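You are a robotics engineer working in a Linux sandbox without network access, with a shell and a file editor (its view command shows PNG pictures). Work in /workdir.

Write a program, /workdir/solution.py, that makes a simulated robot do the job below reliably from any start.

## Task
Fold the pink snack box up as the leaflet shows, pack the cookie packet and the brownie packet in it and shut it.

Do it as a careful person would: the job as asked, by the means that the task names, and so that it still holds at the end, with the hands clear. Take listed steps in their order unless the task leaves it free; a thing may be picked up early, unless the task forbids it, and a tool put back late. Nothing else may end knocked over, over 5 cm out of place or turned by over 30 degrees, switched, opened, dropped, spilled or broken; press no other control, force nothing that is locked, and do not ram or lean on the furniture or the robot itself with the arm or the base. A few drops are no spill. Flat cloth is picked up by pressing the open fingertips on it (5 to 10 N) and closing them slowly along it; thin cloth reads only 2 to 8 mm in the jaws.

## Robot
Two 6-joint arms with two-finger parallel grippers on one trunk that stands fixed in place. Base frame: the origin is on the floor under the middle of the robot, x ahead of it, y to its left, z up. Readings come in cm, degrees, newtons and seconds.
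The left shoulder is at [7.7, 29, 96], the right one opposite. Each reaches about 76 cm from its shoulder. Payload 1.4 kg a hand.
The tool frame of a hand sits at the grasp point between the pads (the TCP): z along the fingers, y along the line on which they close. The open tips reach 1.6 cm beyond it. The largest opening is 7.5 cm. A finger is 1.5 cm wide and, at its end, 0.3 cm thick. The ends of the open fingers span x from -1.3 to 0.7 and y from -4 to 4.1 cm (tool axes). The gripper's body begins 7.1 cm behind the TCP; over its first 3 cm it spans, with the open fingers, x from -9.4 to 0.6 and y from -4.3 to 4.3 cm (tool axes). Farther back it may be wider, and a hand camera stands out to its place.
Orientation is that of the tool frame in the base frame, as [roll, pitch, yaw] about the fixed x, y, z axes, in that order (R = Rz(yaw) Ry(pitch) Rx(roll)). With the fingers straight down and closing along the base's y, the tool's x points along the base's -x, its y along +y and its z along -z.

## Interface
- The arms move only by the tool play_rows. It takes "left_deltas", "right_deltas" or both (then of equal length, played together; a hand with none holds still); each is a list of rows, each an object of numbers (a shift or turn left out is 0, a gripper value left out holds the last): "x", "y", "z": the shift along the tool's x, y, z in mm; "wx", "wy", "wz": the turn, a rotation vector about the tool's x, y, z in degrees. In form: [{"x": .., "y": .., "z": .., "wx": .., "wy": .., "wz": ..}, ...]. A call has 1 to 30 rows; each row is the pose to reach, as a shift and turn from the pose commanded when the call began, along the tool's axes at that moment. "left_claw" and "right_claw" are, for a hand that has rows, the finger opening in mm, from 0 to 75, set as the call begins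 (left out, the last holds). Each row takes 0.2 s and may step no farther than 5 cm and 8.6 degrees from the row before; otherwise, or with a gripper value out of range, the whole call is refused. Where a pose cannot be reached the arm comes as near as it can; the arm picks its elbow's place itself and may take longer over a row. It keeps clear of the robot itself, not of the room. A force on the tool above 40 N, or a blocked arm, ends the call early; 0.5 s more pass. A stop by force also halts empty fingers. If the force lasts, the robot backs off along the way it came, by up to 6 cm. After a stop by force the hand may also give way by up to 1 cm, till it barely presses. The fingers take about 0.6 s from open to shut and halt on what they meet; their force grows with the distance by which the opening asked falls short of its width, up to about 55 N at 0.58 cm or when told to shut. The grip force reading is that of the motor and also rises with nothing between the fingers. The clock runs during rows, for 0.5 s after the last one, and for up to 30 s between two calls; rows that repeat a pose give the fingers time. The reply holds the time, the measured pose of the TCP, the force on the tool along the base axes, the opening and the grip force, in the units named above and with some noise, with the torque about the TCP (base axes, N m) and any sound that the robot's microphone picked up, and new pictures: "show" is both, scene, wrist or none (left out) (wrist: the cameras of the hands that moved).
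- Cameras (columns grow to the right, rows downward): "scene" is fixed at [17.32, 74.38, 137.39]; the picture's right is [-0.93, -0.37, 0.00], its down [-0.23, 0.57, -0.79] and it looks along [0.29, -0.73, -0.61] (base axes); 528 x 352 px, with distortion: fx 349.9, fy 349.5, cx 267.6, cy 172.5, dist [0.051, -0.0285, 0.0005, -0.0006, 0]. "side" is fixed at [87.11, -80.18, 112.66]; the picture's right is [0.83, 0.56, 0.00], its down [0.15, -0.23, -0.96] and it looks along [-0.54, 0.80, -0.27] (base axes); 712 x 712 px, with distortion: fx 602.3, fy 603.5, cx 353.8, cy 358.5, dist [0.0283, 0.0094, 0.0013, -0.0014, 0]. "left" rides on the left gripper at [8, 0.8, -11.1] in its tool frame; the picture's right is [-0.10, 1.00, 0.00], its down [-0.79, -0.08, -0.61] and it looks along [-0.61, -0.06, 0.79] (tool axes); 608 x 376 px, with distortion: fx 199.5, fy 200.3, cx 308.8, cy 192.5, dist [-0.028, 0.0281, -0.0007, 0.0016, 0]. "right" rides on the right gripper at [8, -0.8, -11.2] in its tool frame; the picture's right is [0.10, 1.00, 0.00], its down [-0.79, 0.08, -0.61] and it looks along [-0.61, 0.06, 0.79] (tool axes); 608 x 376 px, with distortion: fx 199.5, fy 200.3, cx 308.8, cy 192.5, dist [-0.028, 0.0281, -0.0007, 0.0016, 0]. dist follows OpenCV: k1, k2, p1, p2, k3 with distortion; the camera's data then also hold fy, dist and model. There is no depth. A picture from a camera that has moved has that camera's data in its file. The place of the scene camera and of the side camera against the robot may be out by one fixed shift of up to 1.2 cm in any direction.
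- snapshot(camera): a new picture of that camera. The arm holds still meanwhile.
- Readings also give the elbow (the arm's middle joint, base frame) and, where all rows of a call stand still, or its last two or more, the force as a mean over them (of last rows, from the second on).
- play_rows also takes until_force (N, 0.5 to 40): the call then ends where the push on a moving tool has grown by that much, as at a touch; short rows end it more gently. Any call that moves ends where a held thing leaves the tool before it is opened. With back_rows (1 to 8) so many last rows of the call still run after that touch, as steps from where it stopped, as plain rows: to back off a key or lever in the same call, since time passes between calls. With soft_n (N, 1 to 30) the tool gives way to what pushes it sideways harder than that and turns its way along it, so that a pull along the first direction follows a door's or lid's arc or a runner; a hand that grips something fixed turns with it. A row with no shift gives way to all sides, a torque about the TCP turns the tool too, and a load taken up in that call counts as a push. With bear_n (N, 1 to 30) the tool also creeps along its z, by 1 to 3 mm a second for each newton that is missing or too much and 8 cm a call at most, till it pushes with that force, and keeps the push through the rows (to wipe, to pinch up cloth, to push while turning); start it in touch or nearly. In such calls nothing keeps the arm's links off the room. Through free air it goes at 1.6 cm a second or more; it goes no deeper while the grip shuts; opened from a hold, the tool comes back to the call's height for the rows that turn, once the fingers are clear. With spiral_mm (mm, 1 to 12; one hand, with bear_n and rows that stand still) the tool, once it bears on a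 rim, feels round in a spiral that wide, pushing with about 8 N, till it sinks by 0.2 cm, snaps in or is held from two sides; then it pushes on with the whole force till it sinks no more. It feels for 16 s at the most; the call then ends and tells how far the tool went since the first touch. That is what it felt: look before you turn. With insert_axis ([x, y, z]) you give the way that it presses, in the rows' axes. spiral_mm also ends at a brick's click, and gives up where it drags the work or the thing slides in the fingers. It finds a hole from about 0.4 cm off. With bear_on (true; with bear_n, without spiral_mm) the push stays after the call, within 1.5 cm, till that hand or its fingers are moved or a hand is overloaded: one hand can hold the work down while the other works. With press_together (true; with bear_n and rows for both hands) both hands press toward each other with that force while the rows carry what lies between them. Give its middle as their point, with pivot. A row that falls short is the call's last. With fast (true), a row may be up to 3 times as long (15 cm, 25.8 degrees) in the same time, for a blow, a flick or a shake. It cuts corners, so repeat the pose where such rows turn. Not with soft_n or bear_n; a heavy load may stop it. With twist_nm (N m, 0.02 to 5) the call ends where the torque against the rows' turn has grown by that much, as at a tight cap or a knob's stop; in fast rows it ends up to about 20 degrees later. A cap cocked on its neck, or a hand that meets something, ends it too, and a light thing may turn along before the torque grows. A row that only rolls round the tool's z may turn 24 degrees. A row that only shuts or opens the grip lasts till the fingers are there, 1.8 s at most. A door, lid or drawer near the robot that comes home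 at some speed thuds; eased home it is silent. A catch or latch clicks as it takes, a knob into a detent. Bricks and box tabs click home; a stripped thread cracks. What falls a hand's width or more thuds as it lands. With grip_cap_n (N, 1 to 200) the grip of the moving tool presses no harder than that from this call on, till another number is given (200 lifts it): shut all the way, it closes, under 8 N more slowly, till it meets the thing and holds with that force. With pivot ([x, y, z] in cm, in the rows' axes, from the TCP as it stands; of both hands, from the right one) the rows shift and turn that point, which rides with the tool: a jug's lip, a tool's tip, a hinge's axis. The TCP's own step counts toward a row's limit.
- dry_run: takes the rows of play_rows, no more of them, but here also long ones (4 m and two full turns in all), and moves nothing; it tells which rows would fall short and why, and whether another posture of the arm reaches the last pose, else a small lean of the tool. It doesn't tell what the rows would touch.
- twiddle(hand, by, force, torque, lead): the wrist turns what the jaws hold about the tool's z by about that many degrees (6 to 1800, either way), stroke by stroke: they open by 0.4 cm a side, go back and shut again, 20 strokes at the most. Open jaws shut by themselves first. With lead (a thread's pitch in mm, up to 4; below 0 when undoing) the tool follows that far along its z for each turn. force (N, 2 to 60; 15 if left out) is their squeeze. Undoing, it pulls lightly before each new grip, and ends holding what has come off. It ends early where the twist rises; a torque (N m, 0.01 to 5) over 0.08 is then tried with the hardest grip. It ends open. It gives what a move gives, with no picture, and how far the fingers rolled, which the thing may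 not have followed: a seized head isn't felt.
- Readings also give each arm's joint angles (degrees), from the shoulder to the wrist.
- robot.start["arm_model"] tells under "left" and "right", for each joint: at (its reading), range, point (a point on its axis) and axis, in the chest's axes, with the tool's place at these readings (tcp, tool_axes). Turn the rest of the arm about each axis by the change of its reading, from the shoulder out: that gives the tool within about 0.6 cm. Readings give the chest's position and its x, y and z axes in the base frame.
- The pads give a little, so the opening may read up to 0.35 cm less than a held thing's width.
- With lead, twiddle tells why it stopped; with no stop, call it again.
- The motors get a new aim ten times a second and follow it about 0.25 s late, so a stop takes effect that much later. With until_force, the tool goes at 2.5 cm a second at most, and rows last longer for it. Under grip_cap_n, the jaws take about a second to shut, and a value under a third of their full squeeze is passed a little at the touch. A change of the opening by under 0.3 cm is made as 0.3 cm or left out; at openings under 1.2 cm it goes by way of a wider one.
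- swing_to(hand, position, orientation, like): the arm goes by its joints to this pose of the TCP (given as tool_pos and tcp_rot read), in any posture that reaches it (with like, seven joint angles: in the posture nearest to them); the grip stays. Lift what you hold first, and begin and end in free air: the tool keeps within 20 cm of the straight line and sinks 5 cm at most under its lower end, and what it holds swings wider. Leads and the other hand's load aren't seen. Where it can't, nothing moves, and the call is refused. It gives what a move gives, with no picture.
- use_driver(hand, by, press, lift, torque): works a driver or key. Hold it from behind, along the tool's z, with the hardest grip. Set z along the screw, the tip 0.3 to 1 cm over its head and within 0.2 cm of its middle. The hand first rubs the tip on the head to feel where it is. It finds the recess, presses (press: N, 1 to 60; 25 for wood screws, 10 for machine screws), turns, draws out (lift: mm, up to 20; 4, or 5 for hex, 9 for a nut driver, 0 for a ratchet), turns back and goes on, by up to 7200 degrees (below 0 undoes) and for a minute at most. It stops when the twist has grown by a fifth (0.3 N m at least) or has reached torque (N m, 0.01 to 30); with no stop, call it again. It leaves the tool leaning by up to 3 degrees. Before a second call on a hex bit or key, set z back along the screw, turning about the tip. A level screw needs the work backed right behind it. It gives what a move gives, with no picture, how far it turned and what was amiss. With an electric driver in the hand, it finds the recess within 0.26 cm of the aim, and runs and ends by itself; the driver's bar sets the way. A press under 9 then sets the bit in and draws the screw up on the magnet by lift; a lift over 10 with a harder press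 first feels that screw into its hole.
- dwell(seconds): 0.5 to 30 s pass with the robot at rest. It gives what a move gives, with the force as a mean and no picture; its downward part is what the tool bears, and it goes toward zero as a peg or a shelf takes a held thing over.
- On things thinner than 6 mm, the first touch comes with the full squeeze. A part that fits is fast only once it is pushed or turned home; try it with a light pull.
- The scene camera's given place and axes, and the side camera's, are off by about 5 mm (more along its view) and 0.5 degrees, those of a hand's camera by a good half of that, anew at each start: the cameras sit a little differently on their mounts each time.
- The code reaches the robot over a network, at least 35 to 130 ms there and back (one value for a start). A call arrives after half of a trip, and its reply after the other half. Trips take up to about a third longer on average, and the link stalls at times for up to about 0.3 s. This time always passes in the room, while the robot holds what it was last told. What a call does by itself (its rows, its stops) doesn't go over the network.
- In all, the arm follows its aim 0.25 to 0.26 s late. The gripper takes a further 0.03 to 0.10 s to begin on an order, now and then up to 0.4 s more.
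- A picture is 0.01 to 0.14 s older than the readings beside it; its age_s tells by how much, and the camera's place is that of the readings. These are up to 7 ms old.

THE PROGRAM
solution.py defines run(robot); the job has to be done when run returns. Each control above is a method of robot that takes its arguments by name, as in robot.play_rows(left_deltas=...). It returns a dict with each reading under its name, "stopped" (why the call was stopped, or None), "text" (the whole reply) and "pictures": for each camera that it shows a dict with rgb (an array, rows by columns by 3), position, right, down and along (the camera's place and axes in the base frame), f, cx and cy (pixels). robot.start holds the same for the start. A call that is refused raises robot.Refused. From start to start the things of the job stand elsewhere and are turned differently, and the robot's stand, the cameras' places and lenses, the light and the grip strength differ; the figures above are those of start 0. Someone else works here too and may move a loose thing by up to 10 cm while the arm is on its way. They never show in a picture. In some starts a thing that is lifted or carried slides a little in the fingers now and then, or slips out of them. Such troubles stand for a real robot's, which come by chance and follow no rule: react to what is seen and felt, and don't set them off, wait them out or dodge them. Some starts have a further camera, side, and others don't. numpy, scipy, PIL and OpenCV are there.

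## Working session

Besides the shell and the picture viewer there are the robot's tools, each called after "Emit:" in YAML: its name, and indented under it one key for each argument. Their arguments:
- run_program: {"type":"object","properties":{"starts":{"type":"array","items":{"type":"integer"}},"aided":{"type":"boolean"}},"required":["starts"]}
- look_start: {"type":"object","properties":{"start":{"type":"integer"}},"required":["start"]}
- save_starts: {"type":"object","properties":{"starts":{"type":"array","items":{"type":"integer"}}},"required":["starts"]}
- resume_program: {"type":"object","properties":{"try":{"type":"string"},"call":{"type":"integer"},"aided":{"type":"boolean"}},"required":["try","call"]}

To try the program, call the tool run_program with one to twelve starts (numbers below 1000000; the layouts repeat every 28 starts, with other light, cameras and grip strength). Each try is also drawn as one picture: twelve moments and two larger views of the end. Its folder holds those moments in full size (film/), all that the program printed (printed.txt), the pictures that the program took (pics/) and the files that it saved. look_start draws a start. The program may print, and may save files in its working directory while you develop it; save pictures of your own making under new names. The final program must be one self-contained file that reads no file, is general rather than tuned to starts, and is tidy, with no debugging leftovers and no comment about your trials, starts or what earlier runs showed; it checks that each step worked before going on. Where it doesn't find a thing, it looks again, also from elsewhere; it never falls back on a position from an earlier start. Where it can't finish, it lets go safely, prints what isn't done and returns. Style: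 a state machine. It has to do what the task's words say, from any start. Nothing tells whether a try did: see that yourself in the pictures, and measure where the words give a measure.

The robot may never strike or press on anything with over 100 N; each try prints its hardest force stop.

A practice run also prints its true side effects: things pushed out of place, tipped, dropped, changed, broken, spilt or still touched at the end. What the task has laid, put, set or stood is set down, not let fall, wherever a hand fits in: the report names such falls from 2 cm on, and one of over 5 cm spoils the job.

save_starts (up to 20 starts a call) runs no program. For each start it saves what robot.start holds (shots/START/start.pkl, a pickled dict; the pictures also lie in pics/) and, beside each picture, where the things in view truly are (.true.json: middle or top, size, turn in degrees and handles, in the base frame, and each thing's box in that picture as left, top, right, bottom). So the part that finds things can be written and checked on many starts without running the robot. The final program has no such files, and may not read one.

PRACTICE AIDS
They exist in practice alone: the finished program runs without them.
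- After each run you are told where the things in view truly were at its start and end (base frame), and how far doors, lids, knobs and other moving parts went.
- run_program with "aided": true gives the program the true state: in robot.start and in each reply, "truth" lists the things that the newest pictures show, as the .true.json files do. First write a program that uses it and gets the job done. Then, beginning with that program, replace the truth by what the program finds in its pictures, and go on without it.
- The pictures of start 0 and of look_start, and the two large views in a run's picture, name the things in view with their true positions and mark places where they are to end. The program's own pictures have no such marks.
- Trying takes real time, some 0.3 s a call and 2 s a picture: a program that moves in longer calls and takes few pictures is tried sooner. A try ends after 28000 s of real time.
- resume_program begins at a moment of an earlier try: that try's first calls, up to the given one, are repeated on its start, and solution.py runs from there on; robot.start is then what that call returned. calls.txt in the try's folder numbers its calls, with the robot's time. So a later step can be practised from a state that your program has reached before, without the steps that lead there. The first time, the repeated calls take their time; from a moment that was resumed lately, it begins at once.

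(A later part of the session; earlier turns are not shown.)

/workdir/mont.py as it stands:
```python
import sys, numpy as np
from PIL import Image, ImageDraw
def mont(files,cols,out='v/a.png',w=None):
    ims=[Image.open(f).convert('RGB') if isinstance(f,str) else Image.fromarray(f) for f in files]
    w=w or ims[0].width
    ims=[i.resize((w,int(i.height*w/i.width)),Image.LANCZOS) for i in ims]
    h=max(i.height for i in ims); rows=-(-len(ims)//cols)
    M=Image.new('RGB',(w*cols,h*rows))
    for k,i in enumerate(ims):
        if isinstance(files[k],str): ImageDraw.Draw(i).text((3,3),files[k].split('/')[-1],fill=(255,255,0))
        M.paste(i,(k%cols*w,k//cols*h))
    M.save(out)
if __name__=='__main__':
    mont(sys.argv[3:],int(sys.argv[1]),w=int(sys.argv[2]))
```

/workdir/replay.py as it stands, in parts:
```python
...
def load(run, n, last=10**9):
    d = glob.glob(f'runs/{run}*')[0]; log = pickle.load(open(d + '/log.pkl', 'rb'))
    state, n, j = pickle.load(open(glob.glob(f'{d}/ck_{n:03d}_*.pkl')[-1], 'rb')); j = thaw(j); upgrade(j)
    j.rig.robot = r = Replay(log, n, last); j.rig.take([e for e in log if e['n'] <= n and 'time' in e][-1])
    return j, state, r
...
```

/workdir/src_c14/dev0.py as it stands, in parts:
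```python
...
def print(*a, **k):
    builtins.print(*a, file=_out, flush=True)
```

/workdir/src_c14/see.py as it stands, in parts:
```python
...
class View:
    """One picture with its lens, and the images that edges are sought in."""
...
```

```bash
cd /workdir; sed -n 60,140p src/kin.py; cat src/model.py | head -120; cat src/dev.py | head -135
```

```text
def from_turn(w):
    return Rotation.from_rotvec(np.radians(w)).as_matrix()


def aim(z, x):
    """Tool axes with the fingers along z and the camera side as near to x as may be."""
    z = unit(z)
    x = unit(np.asarray(x, float) - z * np.dot(x, z))
    return np.column_stack([x, cross(z, x), z])


def blend(A, B, s):
    R = A[:3, :3] @ from_turn(s * turn_of(A[:3, :3].T @ B[:3, :3]))
    return pose(R, A[:3, 3] + s * (B[:3, 3] - A[:3, 3]))


BASE = {'left': np.array([6.0, 30.0, 96.0]), 'right': np.array([6.0, -30.0, 96.0])}
UPPER, FORE, FORE_BEND, LINK4, LINK6, TOOL_OFF = 26.4, 25.22, 13.77, 7.4, 16.65, 4.4
LIMITS = np.array([[-148, 173], [-88, 118], [2, 175], [-88, 88], [2, 178], [-118, 118]], float)


def solve_arm(side, T):
    """Joint angles (base, shoulder, elbow, pitch, swing, roll), the spare reach and the link points."""
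    x, z, p = T[:3, 0], T[:3, 2], T[:3, 3]
    W = p - TOOL_OFF * x - LINK6 * z - BASE[side]
    a = math.atan2(W[1], W[0])
    r = np.array([math.cos(a), math.sin(a), 0.0])
    n = np.array([-r[1], r[0], 0.0])
    swing = math.asin(np.clip(z @ n, -1, 1))
    dip = math.atan2(-z[2], z @ r)
    d = math.cos(dip) * r - math.sin(dip) * UP
    P = W - LINK4 * d - 2.0 * r
    u, v = P @ r, P[2]
    L = math.hypot(u, v)
    spare = UPPER + FORE - L
    c = np.clip((L * L - UPPER ** 2 - FORE ** 2) / (2 * UPPER * FORE), -1, 1)
    bend = math.acos(c)
    lean = math.atan2(u, v) - math.atan2(FORE * math.sin(bend), UPPER + FORE * c)
    q2, q3 = math.degrees(lean), math.degrees(bend) + FORE_BEND
    q4 = math.degrees(dip) + 90 - q2 - q3
    x0 = cross(n, d)
    q6 = math.degrees(math.atan2(cross(x0, x) @ z, x0 @ x))
    q = np.array([math.degrees(a), q2, q3, q4, 90 + math.degrees(swing), q6])
    S = BASE[side] + 2.0 * r
    elbow = S + UPPER * (math.sin(lean) * r + math.cos(lean) * UP)
    return q, spare, np.array([S, elbow, S + P, BASE[side] + W])


def forward(side, q):
    """Tool pose at these joint angles, and the Jacobian there (metres and radians)."""
    a, q2, q3, q4, q5, q6 = np.radians(q)
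    r = np.array([math.cos(a), math.sin(a), 0.0])
    n = np.array([-r[1], r[0], 0.0])
    S = BASE[side] + 2.0 * r
    E = S + UPPER * (math.sin(q2) * r + math.cos(q2) * UP)
    b = q2 + q3 - math.radians(FORE_BEND)
    P = E + FORE * (math.sin(b) * r + math.cos(b) * UP)
    dip = q2 + q3 + q4 - math.pi / 2
    d = math.cos(dip) * r - math.sin(dip) * UP
    W = P + LINK4 * d
    z = math.sin(q5) * d - math.cos(q5) * n
    x0 = cross(n, d)
    x = math.cos(q6) * x0 + math.sin(q6) * cross(z, x0)
    T = pose(np.column_stack([x, cross(z, x), z]), W + TOOL_OFF * x + LINK6 * z)
    axes = np.array([UP, n, n, n, -x0, z])
    points = np.array([BASE[side], S, E, P, W, W])
    return T, np.vstack([np.cross(axes, T[:3, 3] - points).T / 100, axes.T])


def slack(side, T):
    """How far the pose is from the arm's limits, in degrees (below 0: out of reach)."""
    q, spare, _ = solve_arm(side, T)
    m = min((q - LIMITS[:, 0]).min(), (LIMITS[:, 1] - q).min())
    return min(m, (spare - 0.3) * 10)


def read_pose(reply, side):
    R = Rotation.from_euler('xyz', reply[side + '_tcp_rot'], degrees=True).as_matrix()
    return pose(R, reply[side + '_tool_pos'])


# ---------------------------------------------------------------- the box
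# Box frame: x along the long walls, y toward the lid, z up from the table; cm.
CARD = 0.26
HALF_X, HALF_Y, WALL = 8.83, 6.15, 5.33


def _mirror(points):
    return [(-x, y) for x, y in points[::-1]]


def _panels():
    """name: (parent, point on the crease, axis of the fold, outline on the flat blank)."""
    arc = [(math.cos(a), -11.48 + math.sin(a)) for a in np.radians([180, 135, 90, 45, 0])]
    tuck = [(7.33, 23.45), (7.33, 26.2), (6.8, 27.4), (5.6, 27.95)]
    P = {'base': (None, (0, 0), (1, 0), [(-8.83, -6.15), (8.83, -6.15), (8.83, 6.15), (-8.83, 6.15)]),
         'front': ('base', (0, -6.15), (-1, 0),
                   [(-8.5, -11.48)] + arc + [(8.5, -11.48), (8.5, -6.15), (-8.5, -6.15)]),
         'back': ('base', (0, 6.15), (1, 0), [(-8.5, 6.15), (8.5, 6.15), (8.5, 11.48), (-8.5, 11.48)]),
         'lid': ('back', (0, 11.48), (1, 0), [(-7.69, 11.48), (7.69, 11.48), (7.69, 23.45), (-7.69, 23.45)]),
         'tuck': ('lid', (0, 23.45), (1, 0), tuck + _mirror(tuck))}
    ear = [(8.5, 6.5), (13.8, 6.5), (14.2, 6.9), (14.2, 9.7), (11.7, 11.08), (8.5, 11.3)]
    inner = [(14.81, -5.95), (19.9, -5.68), (19.9, -4.4), (20.17, -4.2), (20.17, -2.3), (19.9, -2.1)]
    wing = [(7.69, 11.7), (8.5, 11.8), (9.2, 12.2), (10.2, 13.27), (11.25, 14.85), (12.12, 16.75),
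            (12.12, 21.25), (7.69, 22.8)]
    for s, sign in (('R', 1), ('L', -1)):
        for name, parent, x, outline in (
                ('ear_f', 'front', 8.5, [(a, -b) for a, b in ear[::-1]]),
                ('ear_b', 'back', 8.5, ear),
                ('outer', 'base', 8.83, [(8.83, -6.28), (14.14, -6.28), (14.14, 6.28), (8.83, 6.28)]),
                ('top', 'outer' + s, 14.14, [(14.14, -5.98), (14.81, -5.98), (14.81, 5.98), (14.14, 5.98)]),
                ('inner', 'top' + s, 14.81, inner + [(a, -b) for a, b in inner[::-1]]),
                ('wing', 'lid', 7.69, wing)):
            P[name + s] = (parent, (sign * x, 0), (0, -sign), outline if sign > 0 else _mirror(outline))
    return P


PANELS = _panels()
NAMES = list(PANELS)
HINGES = NAMES[1:]
PARENT = [-1] + [NAMES.index(PANELS[n][0]) for n in HINGES]
PIVOT = np.array([[*PANELS[n][1], CARD / 2] for n in NAMES])
AXIS = np.array([[*PANELS[n][2], 0.0] for n in NAMES])
OUTLINE = [np.array(PANELS[n][3], float) for n in NAMES]
CARRIES = np.eye(len(NAMES), dtype=bool)
for _k in range(1, len(NAMES)):
    CARRIES[:, _k] |= CARRIES[:, PARENT[_k]]


def panel_frames(B, angles):
    """For each panel, the map from the flat blank to where the panel is."""
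    frames = [B]
    for k in range(1, len(NAMES)):
        R = rot(AXIS[k], angles[k - 1])
        frames.append(frames[PARENT[k]] @ pose(R, PIVOT[k] - R @ PIVOT[k]))
    return np.array(frames)


def fold_state(**angles):
    return np.array([float(angles.get(n, angles.get(n[:-1], 0.0))) for n in HINGES])


def inside(outline, P):
    a, b = outline, np.roll(outline, -1, 0)
    x, y = P[:, :1], P[:, 1:2]
    crosses = (a[:, 1] > y) != (b[:, 1] > y)
    at = a[:, 0] + (y - a[:, 1]) * (b[:, 0] - a[:, 0]) / (b[:, 1] - a[:, 1] + 1e-12)
    return (crosses & (x < at)).sum(1) % 2 == 1


def _edge_points(spacing=0.45):
    """Points on the panels' rims: panel, place, outward normal, and the panel joined there (-1: cut edge)."""
    rows = []
    slots = [np.array([(x - 0.22, y - 1.2), (x - 0.22, y + 1.2), (x + 0.22, y + 1.2), (x + 0.22, y - 1.2)])
             for x in (-8.13, 8.13) for y in (-3.25, 3.25)]
    for k, outline in list(enumerate(OUTLINE)) + [(0, s) for s in slots]:
        for a, b in zip(outline, np.roll(outline, -1, 0)):
            length = np.linalg.norm(b - a)
            if length < 0.9:
                continue
            n = np.array([b[1] - a[1], a[0] - b[0]]) / length
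            for s in np.linspace(0.3, length - 0.3, max(2, int(length / spacing))):
                p = a + (b - a) * s / length
                joined = [j for j in range(len(NAMES)) if (PARENT[j] == k or PARENT[k] == j)
                          and inside(OUTLINE[j], (p + 0.05 * n)[None])[0]]
                near = any(inside(OUTLINE[j], (p + 0.3 * n)[None])[0] for j in range(len(NAMES)) if j != k)
                if joined and PARENT[k] == joined[0]:
                    continue
                rows.append([k, *p, CARD / 2, *n, 0, joined[0] if joined else -1, near, not any(outline is o for o in OUTLINE)])
    rows = np.array(rows, float)
    return rows[:, 0].astype(int), rows[:, 1:4], rows[:, 4:7], rows[:, 7].astype(int), rows[:, 9] > 0


RIM_PANEL, RIM_POINT, RIM_NORMAL, RIM_JOINED, RIM_SLOT = _edge_points()


def _face_points():
    """Points on the panels' faces, just inside their rims: panel and place."""
    keep = np.nonzero(~RIM_SLOT)[0][::3]
    return RIM_PANEL[keep], RIM_POINT[keep] - 0.3 * RIM_NORMAL[keep]


FACE_PANEL, FACE_POINT = _face_points()


def first_hit(frames, eye, targets):
    """Along the rays from the eye through the targets: the first panel met, and at what share of the way."""
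    share = np.full(len(targets), np.inf)
    panel = np.full(len(targets), -1)
    for k, F in enumerate(frames):
        e = (eye - F[:3, 3]) @ F[:3, :3]
        d = (targets - eye) @ F[:3, :3]
        for z in (0.0, CARD):
            s = (z - e[2]) / np.where(np.abs(d[:, 2]) < 1e-9, 1e-9, d[:, 2])
            P = e[:2] + d[:, :2] * s[:, None]
            i = np.nonzero((s > 0) & (s < share) & (P > OUTLINE[k].min(0)).all(1) & (P < OUTLINE[k].max(0)).all(1))[0]
            i = i[inside(OUTLINE[k], P[i])]
            share[i], panel[i] = s[i], k
    return panel, share
import pickle, os, builtins, glob, json
from PIL import Image
np.set_printoptions(precision=2, suppress=True, linewidth=160)
REAL = 'runs' in os.getcwd()
_out = open("out.txt", "w") if REAL else None
def print(*a, **k):
    builtins.print(*a, file=_out, flush=True)
TRUE = {'front wall':'front','back wall':'back','right front ear':'ear_fR','left front ear':'ear_fL','right back ear':'ear_bR','left back ear':'ear_bL','right outer wall':'outerR','left outer wall':'outerL','right wall top':'topR','left wall top':'topL','right inner wall':'innerR','left inner wall':'innerL','lid':'lid','right lid wing':'wingR','left lid wing':'wingL','tuck flap':'tuck'}
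def truth_of(rep):
    out = {}
    for t in rep.get('truth') or []:
        n = t['name']
        out['box' if n == 'pink snack box' else TRUE.get(n[15:], n)] = t
    return out
SHORT = lambda k: k.replace('ear_', 'e').replace('outer', 'o').replace('inner', 'i').replace('top', 't').replace('wing', 'w').replace('front', 'F').replace('back', 'B')
_last = {}
def tline(rep, full=False):
    t = truth_of(rep); b = t.get('box'); now = {SHORT(k): round(t[k]['now']) for k in HINGES if k in t}
    for n in SNACKS:
        p = t.get(n + ' packet')
        if p: now[n[:2]] = f"{p['centre'][0]},{p['centre'][1]},{p['centre'][2]},{p['yaw']:.0f}" + (f",t{p['tilt']}" if p['tilt'] else '')
    if b: now['box'] = f"{b['centre'][0]},{b['centre'][1]},{b['yaw']:.0f}" + (f",t{b['tilt']},z{b['centre'][2]}" if b['tilt'] else '')
    out = ' '.join(f'{k}={v}' for k, v in now.items() if (v != 0 if full else v != _last.get(k, 0)))
    _last.update(now); return out
class Spy:
    def __init__(s, robot): s.robot = robot; s.start = robot.start; s.log = [dict(robot.start, call='start', n=0)]; s.n = 0; s.rig = None
    def __getattr__(s, name):
        if name.startswith('__'): raise AttributeError(name)
        if name == 'Refused': return s.robot.Refused
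        def f(**k):
            r = getattr(s.robot, name)(**k); s.n += 1
            e = dict(r, call=name, n=s.n, wall=time.time())
            if s.rig:
                e['cmd'] = {h: a.command.copy() for h, a in s.rig.arms.items()}; e['x'] = s.rig.world.x.copy(); e['P'] = s.rig.world.P.astype('f4') if name == 'snapshot' else None
                if name == 'snapshot': e['balls'] = s.rig.balls()
            s.log.append(e)
            if r.get('stopped'): print(s.n, 'STOP', r['stopped'])
            for l in r['text'].split('\n'):
                if ('sound' in l or 'heard' in l or 'click' in l or 'thud' in l or 'short' in l) : print(s.n, '  >>', l[:150])
            return r
        return f
def brief(g, h, tag='', at=None):
    if not REAL: return
    a = g.arms[h]; B = g.world.box(); at = a.goal.at if at is None else at; f = lambda v, n: ','.join(f'{x:.{n}f}' for x in v)
    print(g.robot.n, tag, h[0], f(apply(inv(B) @ a.pose(), at), 1), 'F', f(B[:3, :3].T @ a.force(), 0), 'w', round(a.opening, 2), tline(g.reply))
def use_truth(g, spread=2.0):
    for k, t in truth_of(g.reply).items():
        if k in HINGES: g.world.expect(spread if abs(t['now']) > 0.5 else 0.3, **{k: t['now']})
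def report(g, fit, views, tag=''):
    if not REAL: return
    W = g.world; t = truth_of(g.robot.log[-1]); b = t.get('box')
    for v in views: Image.fromarray(overlay(W, v, 1)).save(f'o{g.robot.n:03d}_{v.name}.jpg', quality=90)
    err = ' '.join(f"{SHORT(k)}={W.angle(k):.0f}" + (f"/{t[k]['now']:.0f}" if k in t else '') for k in HINGES if W.doubt(k) > 0.4 and (abs(W.angle(k) - t[k]['now']) > 2.5 if k in t else abs(W.angle(k)) > 3))
    x = W.x[W.PLACE]
    print(g.robot.n, 'look', tag, '+'.join(v.name[0] for v in views), f"{fit['share']:.2f} n{fit['seen'].sum():.0f}", (f"d {x[0]-b['centre'][0]:.1f},{x[1]-b['centre'][1]:.1f},{(x[2]-b['yaw']+180)%360-180:.1f}" if b else f'{x}'), err, f'tip {W.x[40]:.0f}/{b["tilt"] if b else 0}' if W.x[40] > 1 else '')
def explain(j, side, cost, poses, other):
    import sys
    poses = [(*p, other)[:4] for p in poses]; tr = [j.rig.trouble(side, *p) for p in poses]; n = int(np.argmax(tr)); T, w, F, other = poses[n]; who = sys._getframe(1)
    while who.f_code.co_name in ('choose', 'plan_push', 'pusher', '<lambda>', 'make_room', 'plan'): who = who.f_back
    if any(a.supposed is not None for a in j.rig.arms.values()) or max(tr) < (1.0 if REAL else float(os.environ.get('TR', 1.2))) or (who.f_code.co_name in ('plan_ear', 'place_blank') and cost > 3.9): return
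    gaps = j.rig.gaps(side, T, w, F, other); i = np.maximum(ROOM - gaps, 0).argmax(); S_ = T; T = as_step(T).T; b = arm_balls(side, T, w); pg = panel_gaps(F, b)[:, i]
    what = NAMES[pg.argmin()] if pg.min() < gaps[i] + 0.01 else 'table' if b[i, 2] - b[i, 3] - j.world.x[36] < gaps[i] + 0.01 else 'shelf' if b[i, 0] < 25 else 'other'
    print(' plan', who.f_code.co_name, side[0], f'cost {cost:.1f} worst {n}/{len(poses)} {tr[n]:.1f} strain {j.rig.arms[side].strain(S_):.1f} ball {i} gap {gaps[i]:.1f} {what}', solve_arm(side, T)[0].round().astype(int))
def spotted(j, name, view, T, share):
    if not REAL: return
    p = truth_of(j.rig.robot.log[-1]).get(name + ' packet'); im = view.rgb.copy()
    cv2.polylines(im, [view.project(j.world.camera(view), apply(T, np.c_[SNACK_OUTLINE, [0] * 4])).round().astype(np.int32)], True, (0, 255, 0))
    Image.fromarray(im).save(f's{j.rig.robot.n:03d}_{name}.jpg', quality=90)
    print(j.rig.robot.n, 'spot', name, view.name[0], f'{share:.2f}', *((T[:3, 3] - p['centre']).round(1), round((math.degrees(math.atan2(T[1, 0], T[0, 0])) - p['yaw'] + 90) % 180 - 90)) if p else [T[:3, 3]])
def upgrade(j):
    j.__dict__.setdefault('locked', []); j.__dict__.setdefault('visits', collections.Counter()); j.cargo = j.cargo if isinstance(j.__dict__.get('cargo'), Cargo) else None
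    for a in j.rig.arms.values(): a.supposed = None
def mapped(j):
    tb = j.rig.table; print('edge', tb.edge)
    if not REAL: return
    im = np.zeros(tb.bare.shape + (3,), np.uint8); im[tb.bare] = (0, 120, 200); im[tb.to_board < 0] = (0, 200, 0); im[tb.to_tall < 0] = (220, 0, 0); im[int(tb.edge - 10), ::2] = 255
    im = cv2.resize(im[::-1, ::-1], None, fx=2, fy=2, interpolation=0); t = {k: v for e in j.rig.robot.log for k, v in truth_of(e).items()}
    polys = [apply(j.world.box(), np.c_[o, [0] * len(o)]) for o in OUTLINE] + [apply(T, np.c_[SNACK_OUTLINE, [0] * 4]) for T in j.snacks.values()]
    if 'snack board' in t: polys.append(apply(pose(rot(UP, t['snack board']['yaw']), t['snack board']['centre']), [(-8.5, -7, 0), (8.5, -7, 0), (8.5, 7, 0), (-8.5, 7, 0)]))
    for P in polys: cv2.polylines(im, [np.round(np.c_[(69.5 - P[:, 1]) * 2, (99.5 - P[:, 0]) * 2]).astype(np.int32)], True, (255, 200, 220))
    Image.fromarray(im).save(f'map{start_no()}.png')
def start_no():
    return int(re.findall(r'start(\d+)', os.getcwd())[-1]) if REAL else int(os.environ.get('ST', 21))
import re
VAR = lambda: start_no() // 28
def key_of(rep): return f"{start_no()}_{rep['time']:.1f}_{rep['left_tool_pos'][0]:.1f}_{rep['right_tool_pos'][1]:.1f}"
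def run(robot):
    s = Spy(robot); state = 'begin'
    if robot.start['time'] <= 1: job = Job(s)
    else:
        found = []
        for f in glob.glob(f'/workdir/runs/*start{start_no()}*/ck_*.key'):
            k = json.load(open(f)); found.append((abs(k['time'] - robot.start['time']) + sum(np.abs(np.subtract(k[n], robot.start[n])).sum() for n in ('left_tool_pos', 'right_tool_pos')), f))
        d, f = min(found); print('resume', f, round(d, 2))
        state, s.n, job = pickle.load(open(f[:-4] + '.pkl', 'rb')); job = thaw(job); upgrade(job); job.rig.robot = s; job.rig.take(robot.start)
        state = RESUME_AS or state
    s.rig = g = job.rig
    try:
        while state and state != STOP_AT:
            state = job.advance(state)
            if 'time' not in s.log[-1]: g.take(s.dwell(seconds=0.5))
            last = s.log[-1]; print(f"== {s.n} t{last['time']:.0f} c{time.process_time():.0f} ->", state, tline(last, True) if REAL else '')
            if REAL:
                g.robot = None; reply, g.reply = g.reply, None
                pickle.dump((state, s.n, freeze(job)), open(f'ck_{s.n:03d}_{state}.pkl', 'wb')); g.robot, g.reply = s, reply
                json.dump({'time': last['time'], **{n: list(map(float, last[n])) for n in ('left_tool_pos', 'right_tool_pos')}}, open(f'ck_{s.n:03d}_{state}.key', 'w'))
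    except Exception:
        import traceback; print(traceback.format_exc())
    finally:
        if REAL: pickle.dump(s.log, open('log.pkl', 'wb'))
def freeze(o, memo=None):
    memo = {} if memo is None else memo
    if type(o).__name__ in ('Job', 'Rig', 'Arm', 'World', 'Step', 'Table'):
        if id(o) not in memo:
            memo[id(o)] = d = {'__class': type(o).__name__}; d.update({k: freeze(v, memo) if k not in ('views', 'sights') else [] for k, v in o.__dict__.items()})
        return memo[id(o)]
    if type(o).__name__ == 'Cargo': return {'__cargo': {k: freeze(v, memo) for k, v in o._asdict().items()}}
    if isinstance(o, collections.Counter): return o
    return {k: freeze(v, memo) for k, v in o.items()} if isinstance(o, dict) else o
def thaw(d, memo=None):
    memo = {} if memo is None else memo
    if isinstance(d, dict) and '__class' in d:
        if id(d) not in memo:
            memo[id(d)] = o = object.__new__(globals()[d['__class']]); o.__dict__.update({k: thaw(v, memo) for k, v in d.items() if k != '__class'})
        return memo[id(d)]
    if isinstance(d, dict) and '__cargo' in d: return Cargo(**thaw(d['__cargo'], memo))
    if isinstance(d, collections.Counter): return d
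    return {k: thaw(v, memo) for k, v in d.items()} if isinstance(d, dict) else d
STOP_AT = RESUME_AS = None
```

```bash
cd /workdir; head -30 runs/038_start77/out.txt | cut -c1-200; echo; head -60 runs/038_start65/out.txt | cut -c1-200; ls runs/038_start77 | head -40
```

```text
== 0 t0 c2 -> find_blank co=48.5,-13.7,77.6,-103 br=46.4,-22.2,77.6,-103 box=37.5,7.9,-97
0 look  s 0.90 n138 d -0.1,1.5,0.2  
== 0 t0 c3 -> calibrate co=48.5,-13.7,77.6,-103 br=46.4,-22.2,77.6,-103 box=37.5,7.9,-97
5 look  r 0.68 n132 d -0.7,-0.2,0.0  
7 look  r 0.02 n129 d -0.7,-0.2,0.1  
== 9 t17 c6 -> find_blank co=48.5,-13.7,77.6,-103 br=46.4,-22.2,77.6,-103 box=37.5,7.9,-97
12 look  s 0.88 n41 d -0.6,-0.2,0.2  
== 13 t22 c10 -> calibrate co=48.5,-13.7,77.6,-103 br=46.4,-22.2,77.6,-103 box=37.5,7.9,-97
15 look  r 0.80 n132 d -0.5,0.0,0.2  
17 look  r 0.03 n118 d -0.5,0.0,0.2  
== 19 t30 c12 -> find_blank co=48.5,-13.7,77.6,-103 br=46.4,-22.2,77.6,-103 box=37.5,7.9,-97
22 look  s 0.85 n42 d -0.5,0.0,0.2  
== 23 t34 c15 -> calibrate co=48.5,-13.7,77.6,-103 br=46.4,-22.2,77.6,-103 box=37.5,7.9,-97
25 look  r 0.72 n123 d -0.5,0.0,0.3  
27 look  r 0.02 n117 d -0.5,0.0,0.3  
== 29 t43 c18 -> find_blank co=48.5,-13.7,77.6,-103 br=46.4,-22.2,77.6,-103 box=37.5,7.9,-97
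32 look  s 0.87 n42 d -0.4,0.0,0.3  
== 33 t47 c21 -> calibrate co=48.5,-13.7,77.6,-103 br=46.4,-22.2,77.6,-103 box=37.5,7.9,-97
35 look  r 0.78 n123 d -0.4,0.0,0.3  
37 look  r 0.00 n129 d -0.4,0.0,0.3  
== 39 t56 c24 -> find_blank co=48.5,-13.7,77.6,-103 br=46.4,-22.2,77.6,-103 box=37.5,7.9,-97
== 39 t56 c24 -> give_up co=48.5,-13.7,77.6,-103 br=46.4,-22.2,77.6,-103 box=37.5,7.9,-97
Not done: the walls are not folded up and locked; the cookie packet is not in the box; the brownie packet is not in the box; the lid is not shut
== 41 t60 c24 -> None co=48.5,-13.7,77.6,-103 br=46.4,-22.2,77.6,-103 box=37.5,7.9,-97

== 0 t0 c3 -> find_blank co=55.0,-12.1,77.6,179 br=46.2,-11.9,77.6,179 box=46.0,13.7,51
0 look  s 0.89 n101 d 0.0,1.0,0.5  
== 0 t0 c5 -> calibrate co=55.0,-12.1,77.6,179 br=46.2,-11.9,77.6,179 box=46.0,13.7,51
5 look  r 0.99 n110 d 0.2,0.3,0.6  
7 look  r 1.00 n105 d 0.2,0.3,0.6  
9 look  r 0.98 n122 d 0.1,0.1,0.6  
12 look  l 0.98 n157 d 0.8,-0.4,0.5  
14 look  l 0.96 n129 d 0.8,-0.4,0.5  
16 look  l 0.97 n112 d 0.9,-0.4,0.4  
== 17 t37 c9 -> map_table co=55.0,-12.1,77.6,179 br=46.2,-11.9,77.6,179 box=46.0,13.7,51
18 spot cookie r 0.65 [ 0.6 -0.1  0.4] 1
18 spot brownie r 0.35 [0.  0.2 0.4] -11
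edge 27.0
== 19 t45 c17 -> lift_ear co=55.0,-12.1,77.6,179 br=46.2,-11.9,77.6,179 box=46.0,13.7,51
 plan plan_ear r cost 1.6 worst 2/3 1.1 strain 1.1 ball 0 gap 8.4 front [ 47  66  35  70  71 -94]
plan_ear ('ear_fR', 'left') 1.72 [-0.11 -0.5  -0.86] holder [-4.98 -7.66  0.42] [ 0.04  0.2  -0.98]
21 look  l 0.99 n94 d 1.3,-0.4,0.5  
25 press r -6.2,-8.0,-0.0 F 0,0,-10 w 0.0 
27 look  l 0.99 n80 d 1.4,-0.4,0.5  
33 touch -0.11 l 14.9,-8.3,0.1 F 0,-2,-3 w 4.94 
34 push l 13.7,-8.5,0.2 F -3,0,-1 w 4.99 
35 lift l 10.5,-7.5,3.5 F -1,-0,0 w 4.97 efR=11
36 off l 14.7,-8.3,1.2 F -0,0,-0 w 4.97 
38 stand l 7.2,-8.4,4.4 F -1,-0,-0 w 4.97 efR=104
41 look  l 0.96 n113 d 1.4,-0.4,0.3  
== 42 t91 c24 -> place_blank efR=56 co=55.0,-12.1,77.6,179 br=46.2,-11.9,77.6,179 box=46.0,13.7,51
way [47. 13. 51.] -> [  39.   14. -108.] 710.6 4.4
place ear_fR left [-0.92 -0.39  0.  ] 85 False 40 40 77.64
45 look  l 0.89 n121 d 1.9,-0.5,0.1  
50 round l 9.1,-8.9,7.3 F -2,-1,-2 w 2.57 efR=49 box=45.8,13.4,50
51 shut l 9.1,-8.9,7.1 F -2,-1,-2 w 0.0 
Setback in place_blank: the fingers have missed the card
== 51 t112 c28 -> take_stock efR=49 co=55.0,-12.1,77.6,179 br=46.2,-11.9,77.6,179 box=45.8,13.4,50
56 look  s 0.81 n67 d 1.4,-0.5,-0.3 efR=48 ebR=86/0 
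58 look  r 0.90 n128 d 1.3,-0.2,-0.2  
61 look  l 0.93 n103 d 1.6,-0.6,-0.8  
stock {'ear_fR': 49}
== 62 t183 c78 -> place_blank co=55.0,-12.1,77.6,179 br=46.2,-11.9,77.6,179 box=45.8,13.4,50
way [47. 13. 49.] -> [  39.   14. -108.] 694.3 4.3
place ear_fR left [-0.92 -0.39  0.  ] 85 False 40 40 71.94
64 look  l 0.79 n118 d -0.9,-1.1,-0.1 F=-7/0 efR=38/49 oR=-11/0 efL=-6/0 
69 round l 12.9,-9.7,4.3 F -5,3,1 w 2.5 efR=44 box=44.7,12.9,47
70 shut l 11.0,-10.1,4.8 F -1,3,-0 w 0.19 F=16 efR=60 ebR=1 oR=1 box=44.6,15.0,29
71 look  l 0.81 n135 d 2.5,-0.9,-0.4 F=11/16 efR=138/60 
Setback in place_blank: the box has shifted
== 72 t249 c147 -> take_stock F=16 efR=60 ebR=1 oR=1 co=55.0,-12.1,77.6,179 br=46.2,-11.9,77.6,179 box=44.6,15.0,29
77 look  s 0.79 n77 d 1.5,-0.4,-0.1 F=5 efR=56 
79 look  r 0.93 n143 d 1.6,-0.3,-0.3  
82 look  l 0.90 n128 d 1.6,-0.6,-0.4  
stock {'ear_fR': 55}
== 83 t319 c196 -> place_blank ebR=1 co=55.0,-12.1,77.6,179 br=46.2,-11.9,77.6,179 box=44.6,15.0,29
way [46. 14. 29.] -> [  39.   14. -108.] 522.7 3.9
place ear_fR left [-0.87 -0.5   0.  ] 85 False 35 35 116.26
85 look  l 0.66 n107 d -2.4,-0.5,2.0 F=-5/3 B=6/-0 efR=38/56 efL=6/-0 ebL=10 oL=9/-0 
Setback in place_blank: the box has shifted
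== 86 t356 c226 -> take_stock F=3 efR=56 ebR=1 co=55.0,-12.1,77.6,179 br=46.2,-11.9,77.6,179 box=44.6,15.0,29
89 look  s 0.87 n76 d 1.4,-0.4,-0.2 F=4 efR=54 ebL=10/0 
91 look  r 0.89 n132 d 1.5,-0.3,-0.3 ebL=10/0 
94 look  l 0.88 n134 d 1.5,-0.6,-0.5 ebL=8/0 
stock {'ear_fR': 55, 'ear_bL': 8}
calls.txt
ck_000_calibrate.key
ck_000_calibrate.pkl
ck_000_find_blank.key
ck_000_find_blank.pkl
ck_009_find_blank.key
ck_009_find_blank.pkl
ck_013_calibrate.key
ck_013_calibrate.pkl
ck_019_find_blank.key
ck_019_find_blank.pkl
ck_023_calibrate.key
ck_023_calibrate.pkl
ck_029_find_blank.key
ck_029_find_blank.pkl
ck_033_calibrate.key
ck_033_calibrate.pkl
ck_039_find_blank.key
ck_039_find_blank.pkl
ck_039_give_up.key
ck_039_give_up.pkl
ck_041_None.key
ck_041_None.pkl
film
film.png
log.pkl
o000_scene.jpg
o005_right.jpg
o007_right.jpg
o012_scene.jpg
o015_right.jpg
o017_right.jpg
o022_scene.jpg
o025_right.jpg
o027_right.jpg
o032_scene.jpg
o035_right.jpg
o037_right.jpg
out.txt
pics
```

```bash
cd /workdir; sed -n 120,183p src/model.py; cat replay.py; cat t29.py; cat seg.sh
```

```text
    return panel, share


def _fences():
    """For each panel, the lines (normal, offset) of its convex hull, padded to one length."""
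    fences = []
    for outline in OUTLINE:
        a = cv2.convexHull(outline.astype(np.float32))[:, 0].astype(float)
        n = (np.roll(a, -1, 0) - a)[:, ::-1] * (1, -1)
        n *= np.sign(((a - a.mean(0)) * n).sum(1))[:, None] / np.linalg.norm(n, axis=1, keepdims=True)
        fences.append(np.resize(np.c_[n, -(a * n).sum(1)], (12, 3)))
    return np.array(fences)


FENCES = _fences()


def panel_gaps(frames, balls):
    """The gap between each panel and each ball; the least one if several sets of frames are given."""
    frames = np.reshape(frames, (-1, len(NAMES), 4, 4))
    P = frames[..., :3, :3].swapaxes(-1, -2) @ (balls[:, :3].T - frames[..., :3, 3:])
    beside = (FENCES[..., :2] @ P[..., :2, :] + FENCES[..., 2:]).max(-2)
    return np.hypot(np.maximum(beside, 0), P[..., 2, :] - CARD / 2).min(0) - CARD / 2 - balls[:, 3]


# ---------------------------------------------------------------- the packets
SNACKS = ('cookie', 'brownie')
SNACK_OUTLINE = np.array([(-2.6, -5.0), (2.6, -5.0), (2.6, 5.0), (-2.6, 5.0)])
SNACK_BALLS = np.array([(x, y, 0, 1.2) for x in (-1.5, 1.5) for y in (-3.9, -1.3, 1.3, 3.9)])
SNACK_MIDDLE, BOARD, BOARD_HALF = 1.05, 0.6, np.array([8.5, 7.0])


def carried(T, balls):
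    return np.c_[apply(T, balls[:, :3]), balls[:, 3]]


# ---------------------------------------------------------------- the hand
FINGER_BALLS, CAMERA_RADIUS = 48, 1.7


@functools.lru_cache(None)
def hand_balls(opening):
    """Balls (x, y, z, radius in the tool frame) that cover the fingers, the gripper and its camera."""
    balls = []
    for sign in (-1, 1):
        for z, xs, r in ((1.4, (0.4, -0.4), 0.22), (0.7, (0.45, -0.2, -0.8), 0.25), (0.0, (0.5, -0.4, -1.2), 0.28),
                         (-0.8, (0.55, -0.5, -1.6), 0.38), (-1.8, (0.5, -0.8, -2.0), 0.6),
                         (-3.0, (0.3, -1.2, -2.6), 0.85), (-4.4, (0.1, -1.8, -3.7), 1.15),
                         (-5.8, (0.0, -2.5, -5.0, -7.5), 1.2)):
            balls += [(x, sign * (opening / 2 + r), z, r) for x in xs]
    balls += [(x, y, -7.9, 1.6) for x in (-0.6, -3.1, -5.7, -8.2) for y in (-3.3, -1.1, 1.1, 3.3)]
    balls += [(-4.4, 0, z, 3.4) for z in (-11, -14, -16.7)]
    balls += [(x, 0, -11.5, 0.8) for x in (0.5, 2.5, 4.5, 6.3)] + [(8.2, 0, -11.4, CAMERA_RADIUS)]
    return np.array(balls)


def arm_balls(side, T, opening):
    """The hand's balls and those of the arm's links, in the base frame."""
    hand = hand_balls(round(float(opening), 1))
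    S, E, P, W = solve_arm(side, T)[2]
    links = [(*(W + (P - W) * s), 3.8) for s in (0.5, 1.0)]
    links += [(*(P + (E - P) * s), 3.8) for s in np.linspace(0.15, 1, 7)]
    links += [(*(E + (S - E) * s), 4.5) for s in np.linspace(0.15, 1, 6)]
    return np.vstack([carried(T, hand), links])
import pickle, glob, sys, os, numpy as np
import solution as S
from solution import *
class End(Exception): pass
class Replay:
    def __init__(s, log, n, last=10**9): s.log, s.n, s.last = {e['n']: e for e in log}, n, last; s.calls = []
    def __getattr__(s, name):
        if name.startswith('__'): raise AttributeError(name)
        def f(**k):
            if s.n >= s.last: raise End()
            s.n += 1; e = s.log[s.n]; s.calls.append((s.n, name, k))
            if e['call'] != name: print('MISMATCH', s.n, name, e['call']); raise End()
            return e
        return f
def load(run, n, last=10**9):
    d = glob.glob(f'runs/{run}*')[0]; log = pickle.load(open(d + '/log.pkl', 'rb'))
    state, n, j = pickle.load(open(glob.glob(f'{d}/ck_{n:03d}_*.pkl')[-1], 'rb')); j = thaw(j); upgrade(j)
    j.rig.robot = r = Replay(log, n, last); j.rig.take([e for e in log if e['n'] <= n and 'time' in e][-1])
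    return j, state, r
def play(j, state):
    try:
        while state: state = getattr(j, state)()
    except End: pass
def true_x(j, e):
    t = truth_of(e); x = j.world.x.copy()
    for k in HINGES:
        if k in t: x[j.world.index(k)] = t[k]['now']
    return x
# compare old and new recognition on logged looks of batch 035
import pickle, sys, time, glob, numpy as np, solution as S, old_sol as O
def setup(Mo, run, log, n, two):
    e=log[n]; ck=sorted(glob.glob(f"{run}/ck_*.pkl"))[0]; W=Mo.thaw(pickle.load(open(ck,'rb'))[2]).world
    W.x=e['x'].copy(); W.P=e['P'].astype(float); vs=[]
    for e in ([log[n-1]] if two else [])+[e]:
        name=list(e['pictures'])[0]; v=Mo.View(name,e['pictures'][name]); v.balls=e['balls']
        if name in Mo.BASE: v.joints=Mo.solve_arm(name,v.given@Mo.inv(W.lens[name]))[0]
        if Mo is S: v.mind(W.camera(v), e['balls'])
        vs.append(v)
    return W,vs
import re
for run in sys.argv[1:]:
    run=f'runs/{run}'; log={e['n']:e for e in pickle.load(open(run+'/log.pkl','rb'))}; T=[0,0]
    for n,cams in re.findall(r'^(\d+) look +(\S+)',open(run+'/out.txt').read(),re.M):
        n=int(n)
        if n<25 or log[n]['call']!='snapshot': continue
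        tr=S.truth_of(log[n]); out=[]; res=[]
        W,vs=setup(S,run,log,n,'+' in cams); names=[k for k in S.HINGES if W.doubt(k)>3.5]
        if not names: continue
        for k,Mo in enumerate((O,S)):
            W,vs=setup(Mo,run,log,n,'+' in cams); t=time.time(); f=W.recognise(vs,[]); T[k]+=time.time()-t; W.accept(f,vs)
            res.append((f['share'],{k:W.angle(k) for k in names},W.x[W.PLACE].copy()))
        bad=[k for k in names if k in tr and max(abs(r[1][k]-tr[k]['now']) for r in res)>9 or abs(res[0][1][k]-res[1][1][k])>6]
        if bad or np.abs(res[0][2]-res[1][2]).max()>1.5:
            print(run[9:],n,cams,f'{res[0][0]:.2f}/{res[1][0]:.2f}',' '.join(f"{S.SHORT(k)} {res[0][1][k]:.0f}>{res[1][1][k]:.0f}/{tr[k]['now'] if k in tr else '?'}" for k in bad), (res[0][2]-res[1][2]).round(1) if np.abs(res[0][2]-res[1][2]).max()>1.5 else '',flush=True)
    print(run,'cpu',np.round(T))
#!/bin/bash
# seg.sh RUN FROM TO : log lines between two checkpoints
awk -v a=$2 -v b=$3 '/^== /{n=$2+0; if(n>=b&&on){print substr($0,1,60); exit} if(n>=a&&!on){on=1; print substr($0,1,40); next} if(on){print substr($0,1,40); next}} on{print substr($0,1,170)}' runs/$1*/out.txt
```

```bash
cd /workdir; python3 mont.py 2 608 runs/038_start77/o005_right.jpg runs/038_start77/o007_right.jpg runs/038_start65/o045_left.jpg runs/038_start65/o064_left.jpg
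```

```text
(no output)
```

View /workdir/v/a.png

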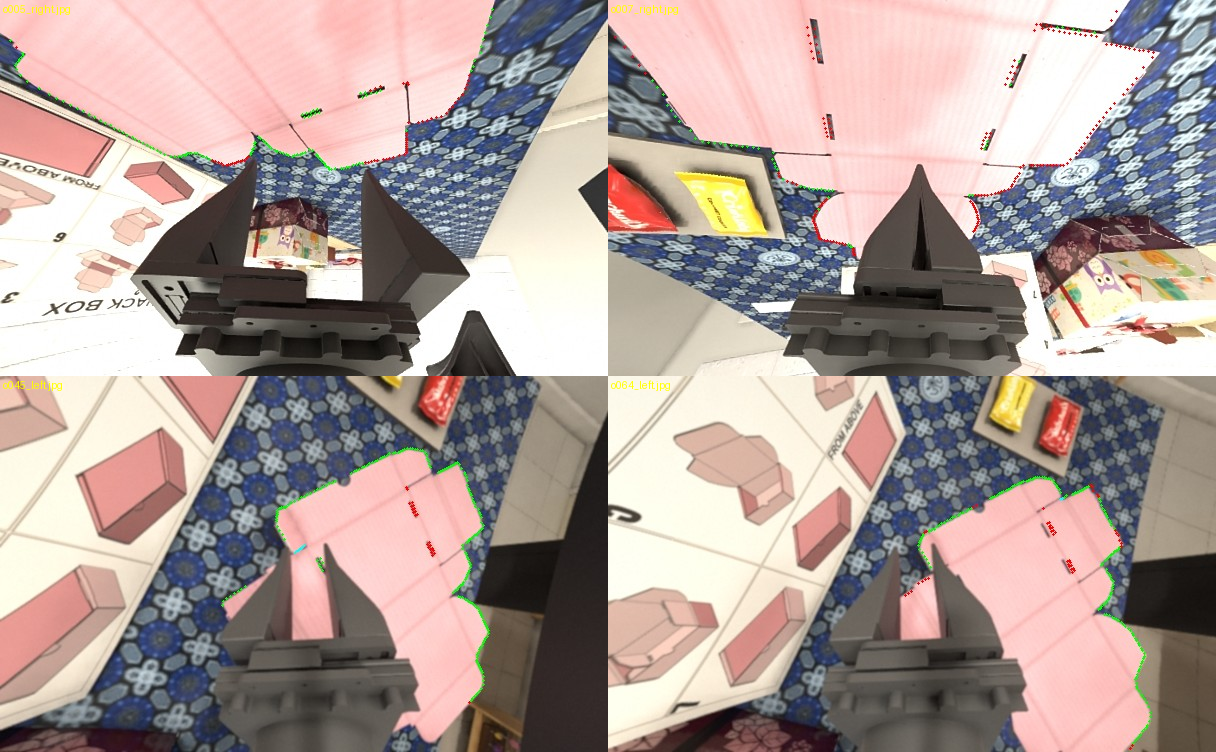

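```bash
cd /workdir; ls shots | wc -l; cat > t31.py <<'E'
import pickle, glob, numpy as np, solution as S, os
log={e['n']:e for e in pickle.load(open('runs/038_start77/log.pkl','rb'))}
im=log[7]['pictures']['right']['rgb']
for p in ((100,60),(200,60),(300,60),(400,60),(450,80),(500,70),(470,140),(230,220),(560,20),(60,200),(120,200)): print(p, im[p[1],p[0]])
rows=[]
for f in sorted(glob.glob('shots/*/start.pkl'), key=lambda f:int(f.split('/')[1])):
    st=pickle.load(open(f,'rb')); o=[]
    for c in ('scene','left','right'):
        v=S.View(c,st['pictures'][c]); m=v.pink>0
        o.append((int(np.median(v.rgb[...,0][m])) if m.sum()>200 else -1, int(np.median(v.rgb[...,1][m])) if m.sum()>200 else -1, int(m.sum())))
    rows.append(o)
a=np.array(rows); print(len(a))
for k in range(3):
    ok=a[:,k,2]>1500; print(k, ok.sum(), np.sort(a[ok,k,0])[::max(1,ok.sum()//24)], np.sort(a[ok,k,1])[-6:])
for d in sorted(glob.glob('runs/03[5-8]_start*')):
    if not os.path.exists(d+'/log.pkl'): continue
    log=pickle.load(open(d+'/log.pkl','rb')); o={}
    for e in log[:20]:
        for c,p in (e.get('pictures') or {}).items():
            if e['call']=='snapshot' and c!='scene':
                v=S.View(c,p); m=v.pink>0
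                if m.sum()>500: o.setdefault(c[0],[]).append(f"{int(np.median(v.rgb[...,0][m]))}/{int(np.median(v.rgb[...,1][m]))}")
    print(d[5:],{k:' '.join(v[:3]) for k,v in o.items()})
E
python3 t31.py
```

```text
28
(100, 60) [255 219 217]
(200, 60) [255 197 193]
(300, 60) [255 211 207]
(400, 60) [254 246 244]
(450, 80) [255 255 255]
(500, 70) [254 254 254]
(470, 140) [255 255 255]
(230, 220) [255 226 226]
(560, 20) [75 80 82]
(60, 200) [156 143 126]
(120, 200) [255 255 210]
28
0 28 [150 171 183 184 201 207 208 211 212 213 213 214 217 219 219 220 221 223 226 229 230 233 235 237 238 247 250 252] [180 180 181 181 190 194]
1 28 [118 135 143 202 204 212 212 213 214 215 219 221 223 224 227 228 234 239 240 240 241 242 243 244 245 245 249 255] [182 182 189 193 196 208]
2 28 [142 154 177 190 190 192 193 193 200 203 205 206 219 220 227 228 230 231 234 235 236 236 238 242 244 252 253 253] [187 193 193 195 196 211]
035_start28 {'r': '238/176 233/169 211/152', 'l': '236/169 233/166 228/161'}
035_start29 {'r': '198/149 203/151 195/145', 'l': '199/142 220/158 235/171'}
035_start30 {'r': '231/165 247/176 237/169', 'l': '254/195 254/193 255/194'}
035_start31 {'r': '219/151 194/133 190/131', 'l': '243/179 228/168 217/160'}
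035_start34 {'r': '211/156 234/167 219/156', 'l': '189/139 187/136 189/139'}
035_start36 {'r': '241/178 194/139 230/166', 'l': '236/174 233/171 221/162'}
035_start38 {'r': '226/167 182/130 210/152', 'l': '205/146 203/144 189/137'}
035_start41 {'r': '198/148 170/124 172/127', 'l': '191/138 182/131 182/133'}
035_start43 {'r': '229/169 226/164 214/156', 'l': '211/156 214/159 227/170'}
035_start44 {'r': '207/155 170/122 172/124', 'l': '204/144 181/127 182/128'}
035_start49 {'r': '225/165 205/146 203/144', 'l': '207/148 227/163 225/161'}
035_start53 {'l': '235/192 238/192', 'r': '155/111 235/183 203/151'}
036_start31 {'r': '185/128'}
038_start56 {'r': '206/151 234/170 206/149', 'l': '252/182 252/174 248/158'}
038_start58 {'r': '208/149 188/133 204/145', 'l': '237/166 231/165 232/159'}
038_start59 {'r': '194/141 180/130 202/148', 'l': '225/166 225/169 245/182'}
038_start60 {'r': '195/146 198/144 191/140', 'l': '223/165 225/163 240/174'}
038_start63 {'r': '224/173 196/149 182/138', 'l': '250/182 227/165 244/176'}
038_start65 {'r': '207/150 194/135 191/135', 'l': '228/164 240/177 223/163'}
038_start67 {'r': '213/153 210/150 196/140', 'l': '196/140 189/135 202/148'}
038_start68 {'r': '191/148 190/146 194/150', 'l': '245/189 216/165 221/170'}
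038_start70 {'r': '191/131 222/149 213/150', 'l': '254/196 246/182 198/144'}
038_start73 {'r': '221/166 188/139 184/137', 'l': '229/165 203/147 242/175'}
038_start77 {'r': '254/200 255/209 255/210', 'l': '248/184'}
038_start79 {'r': '222/157 198/138 195/136', 'l': '203/150 193/142 192/143'}
```

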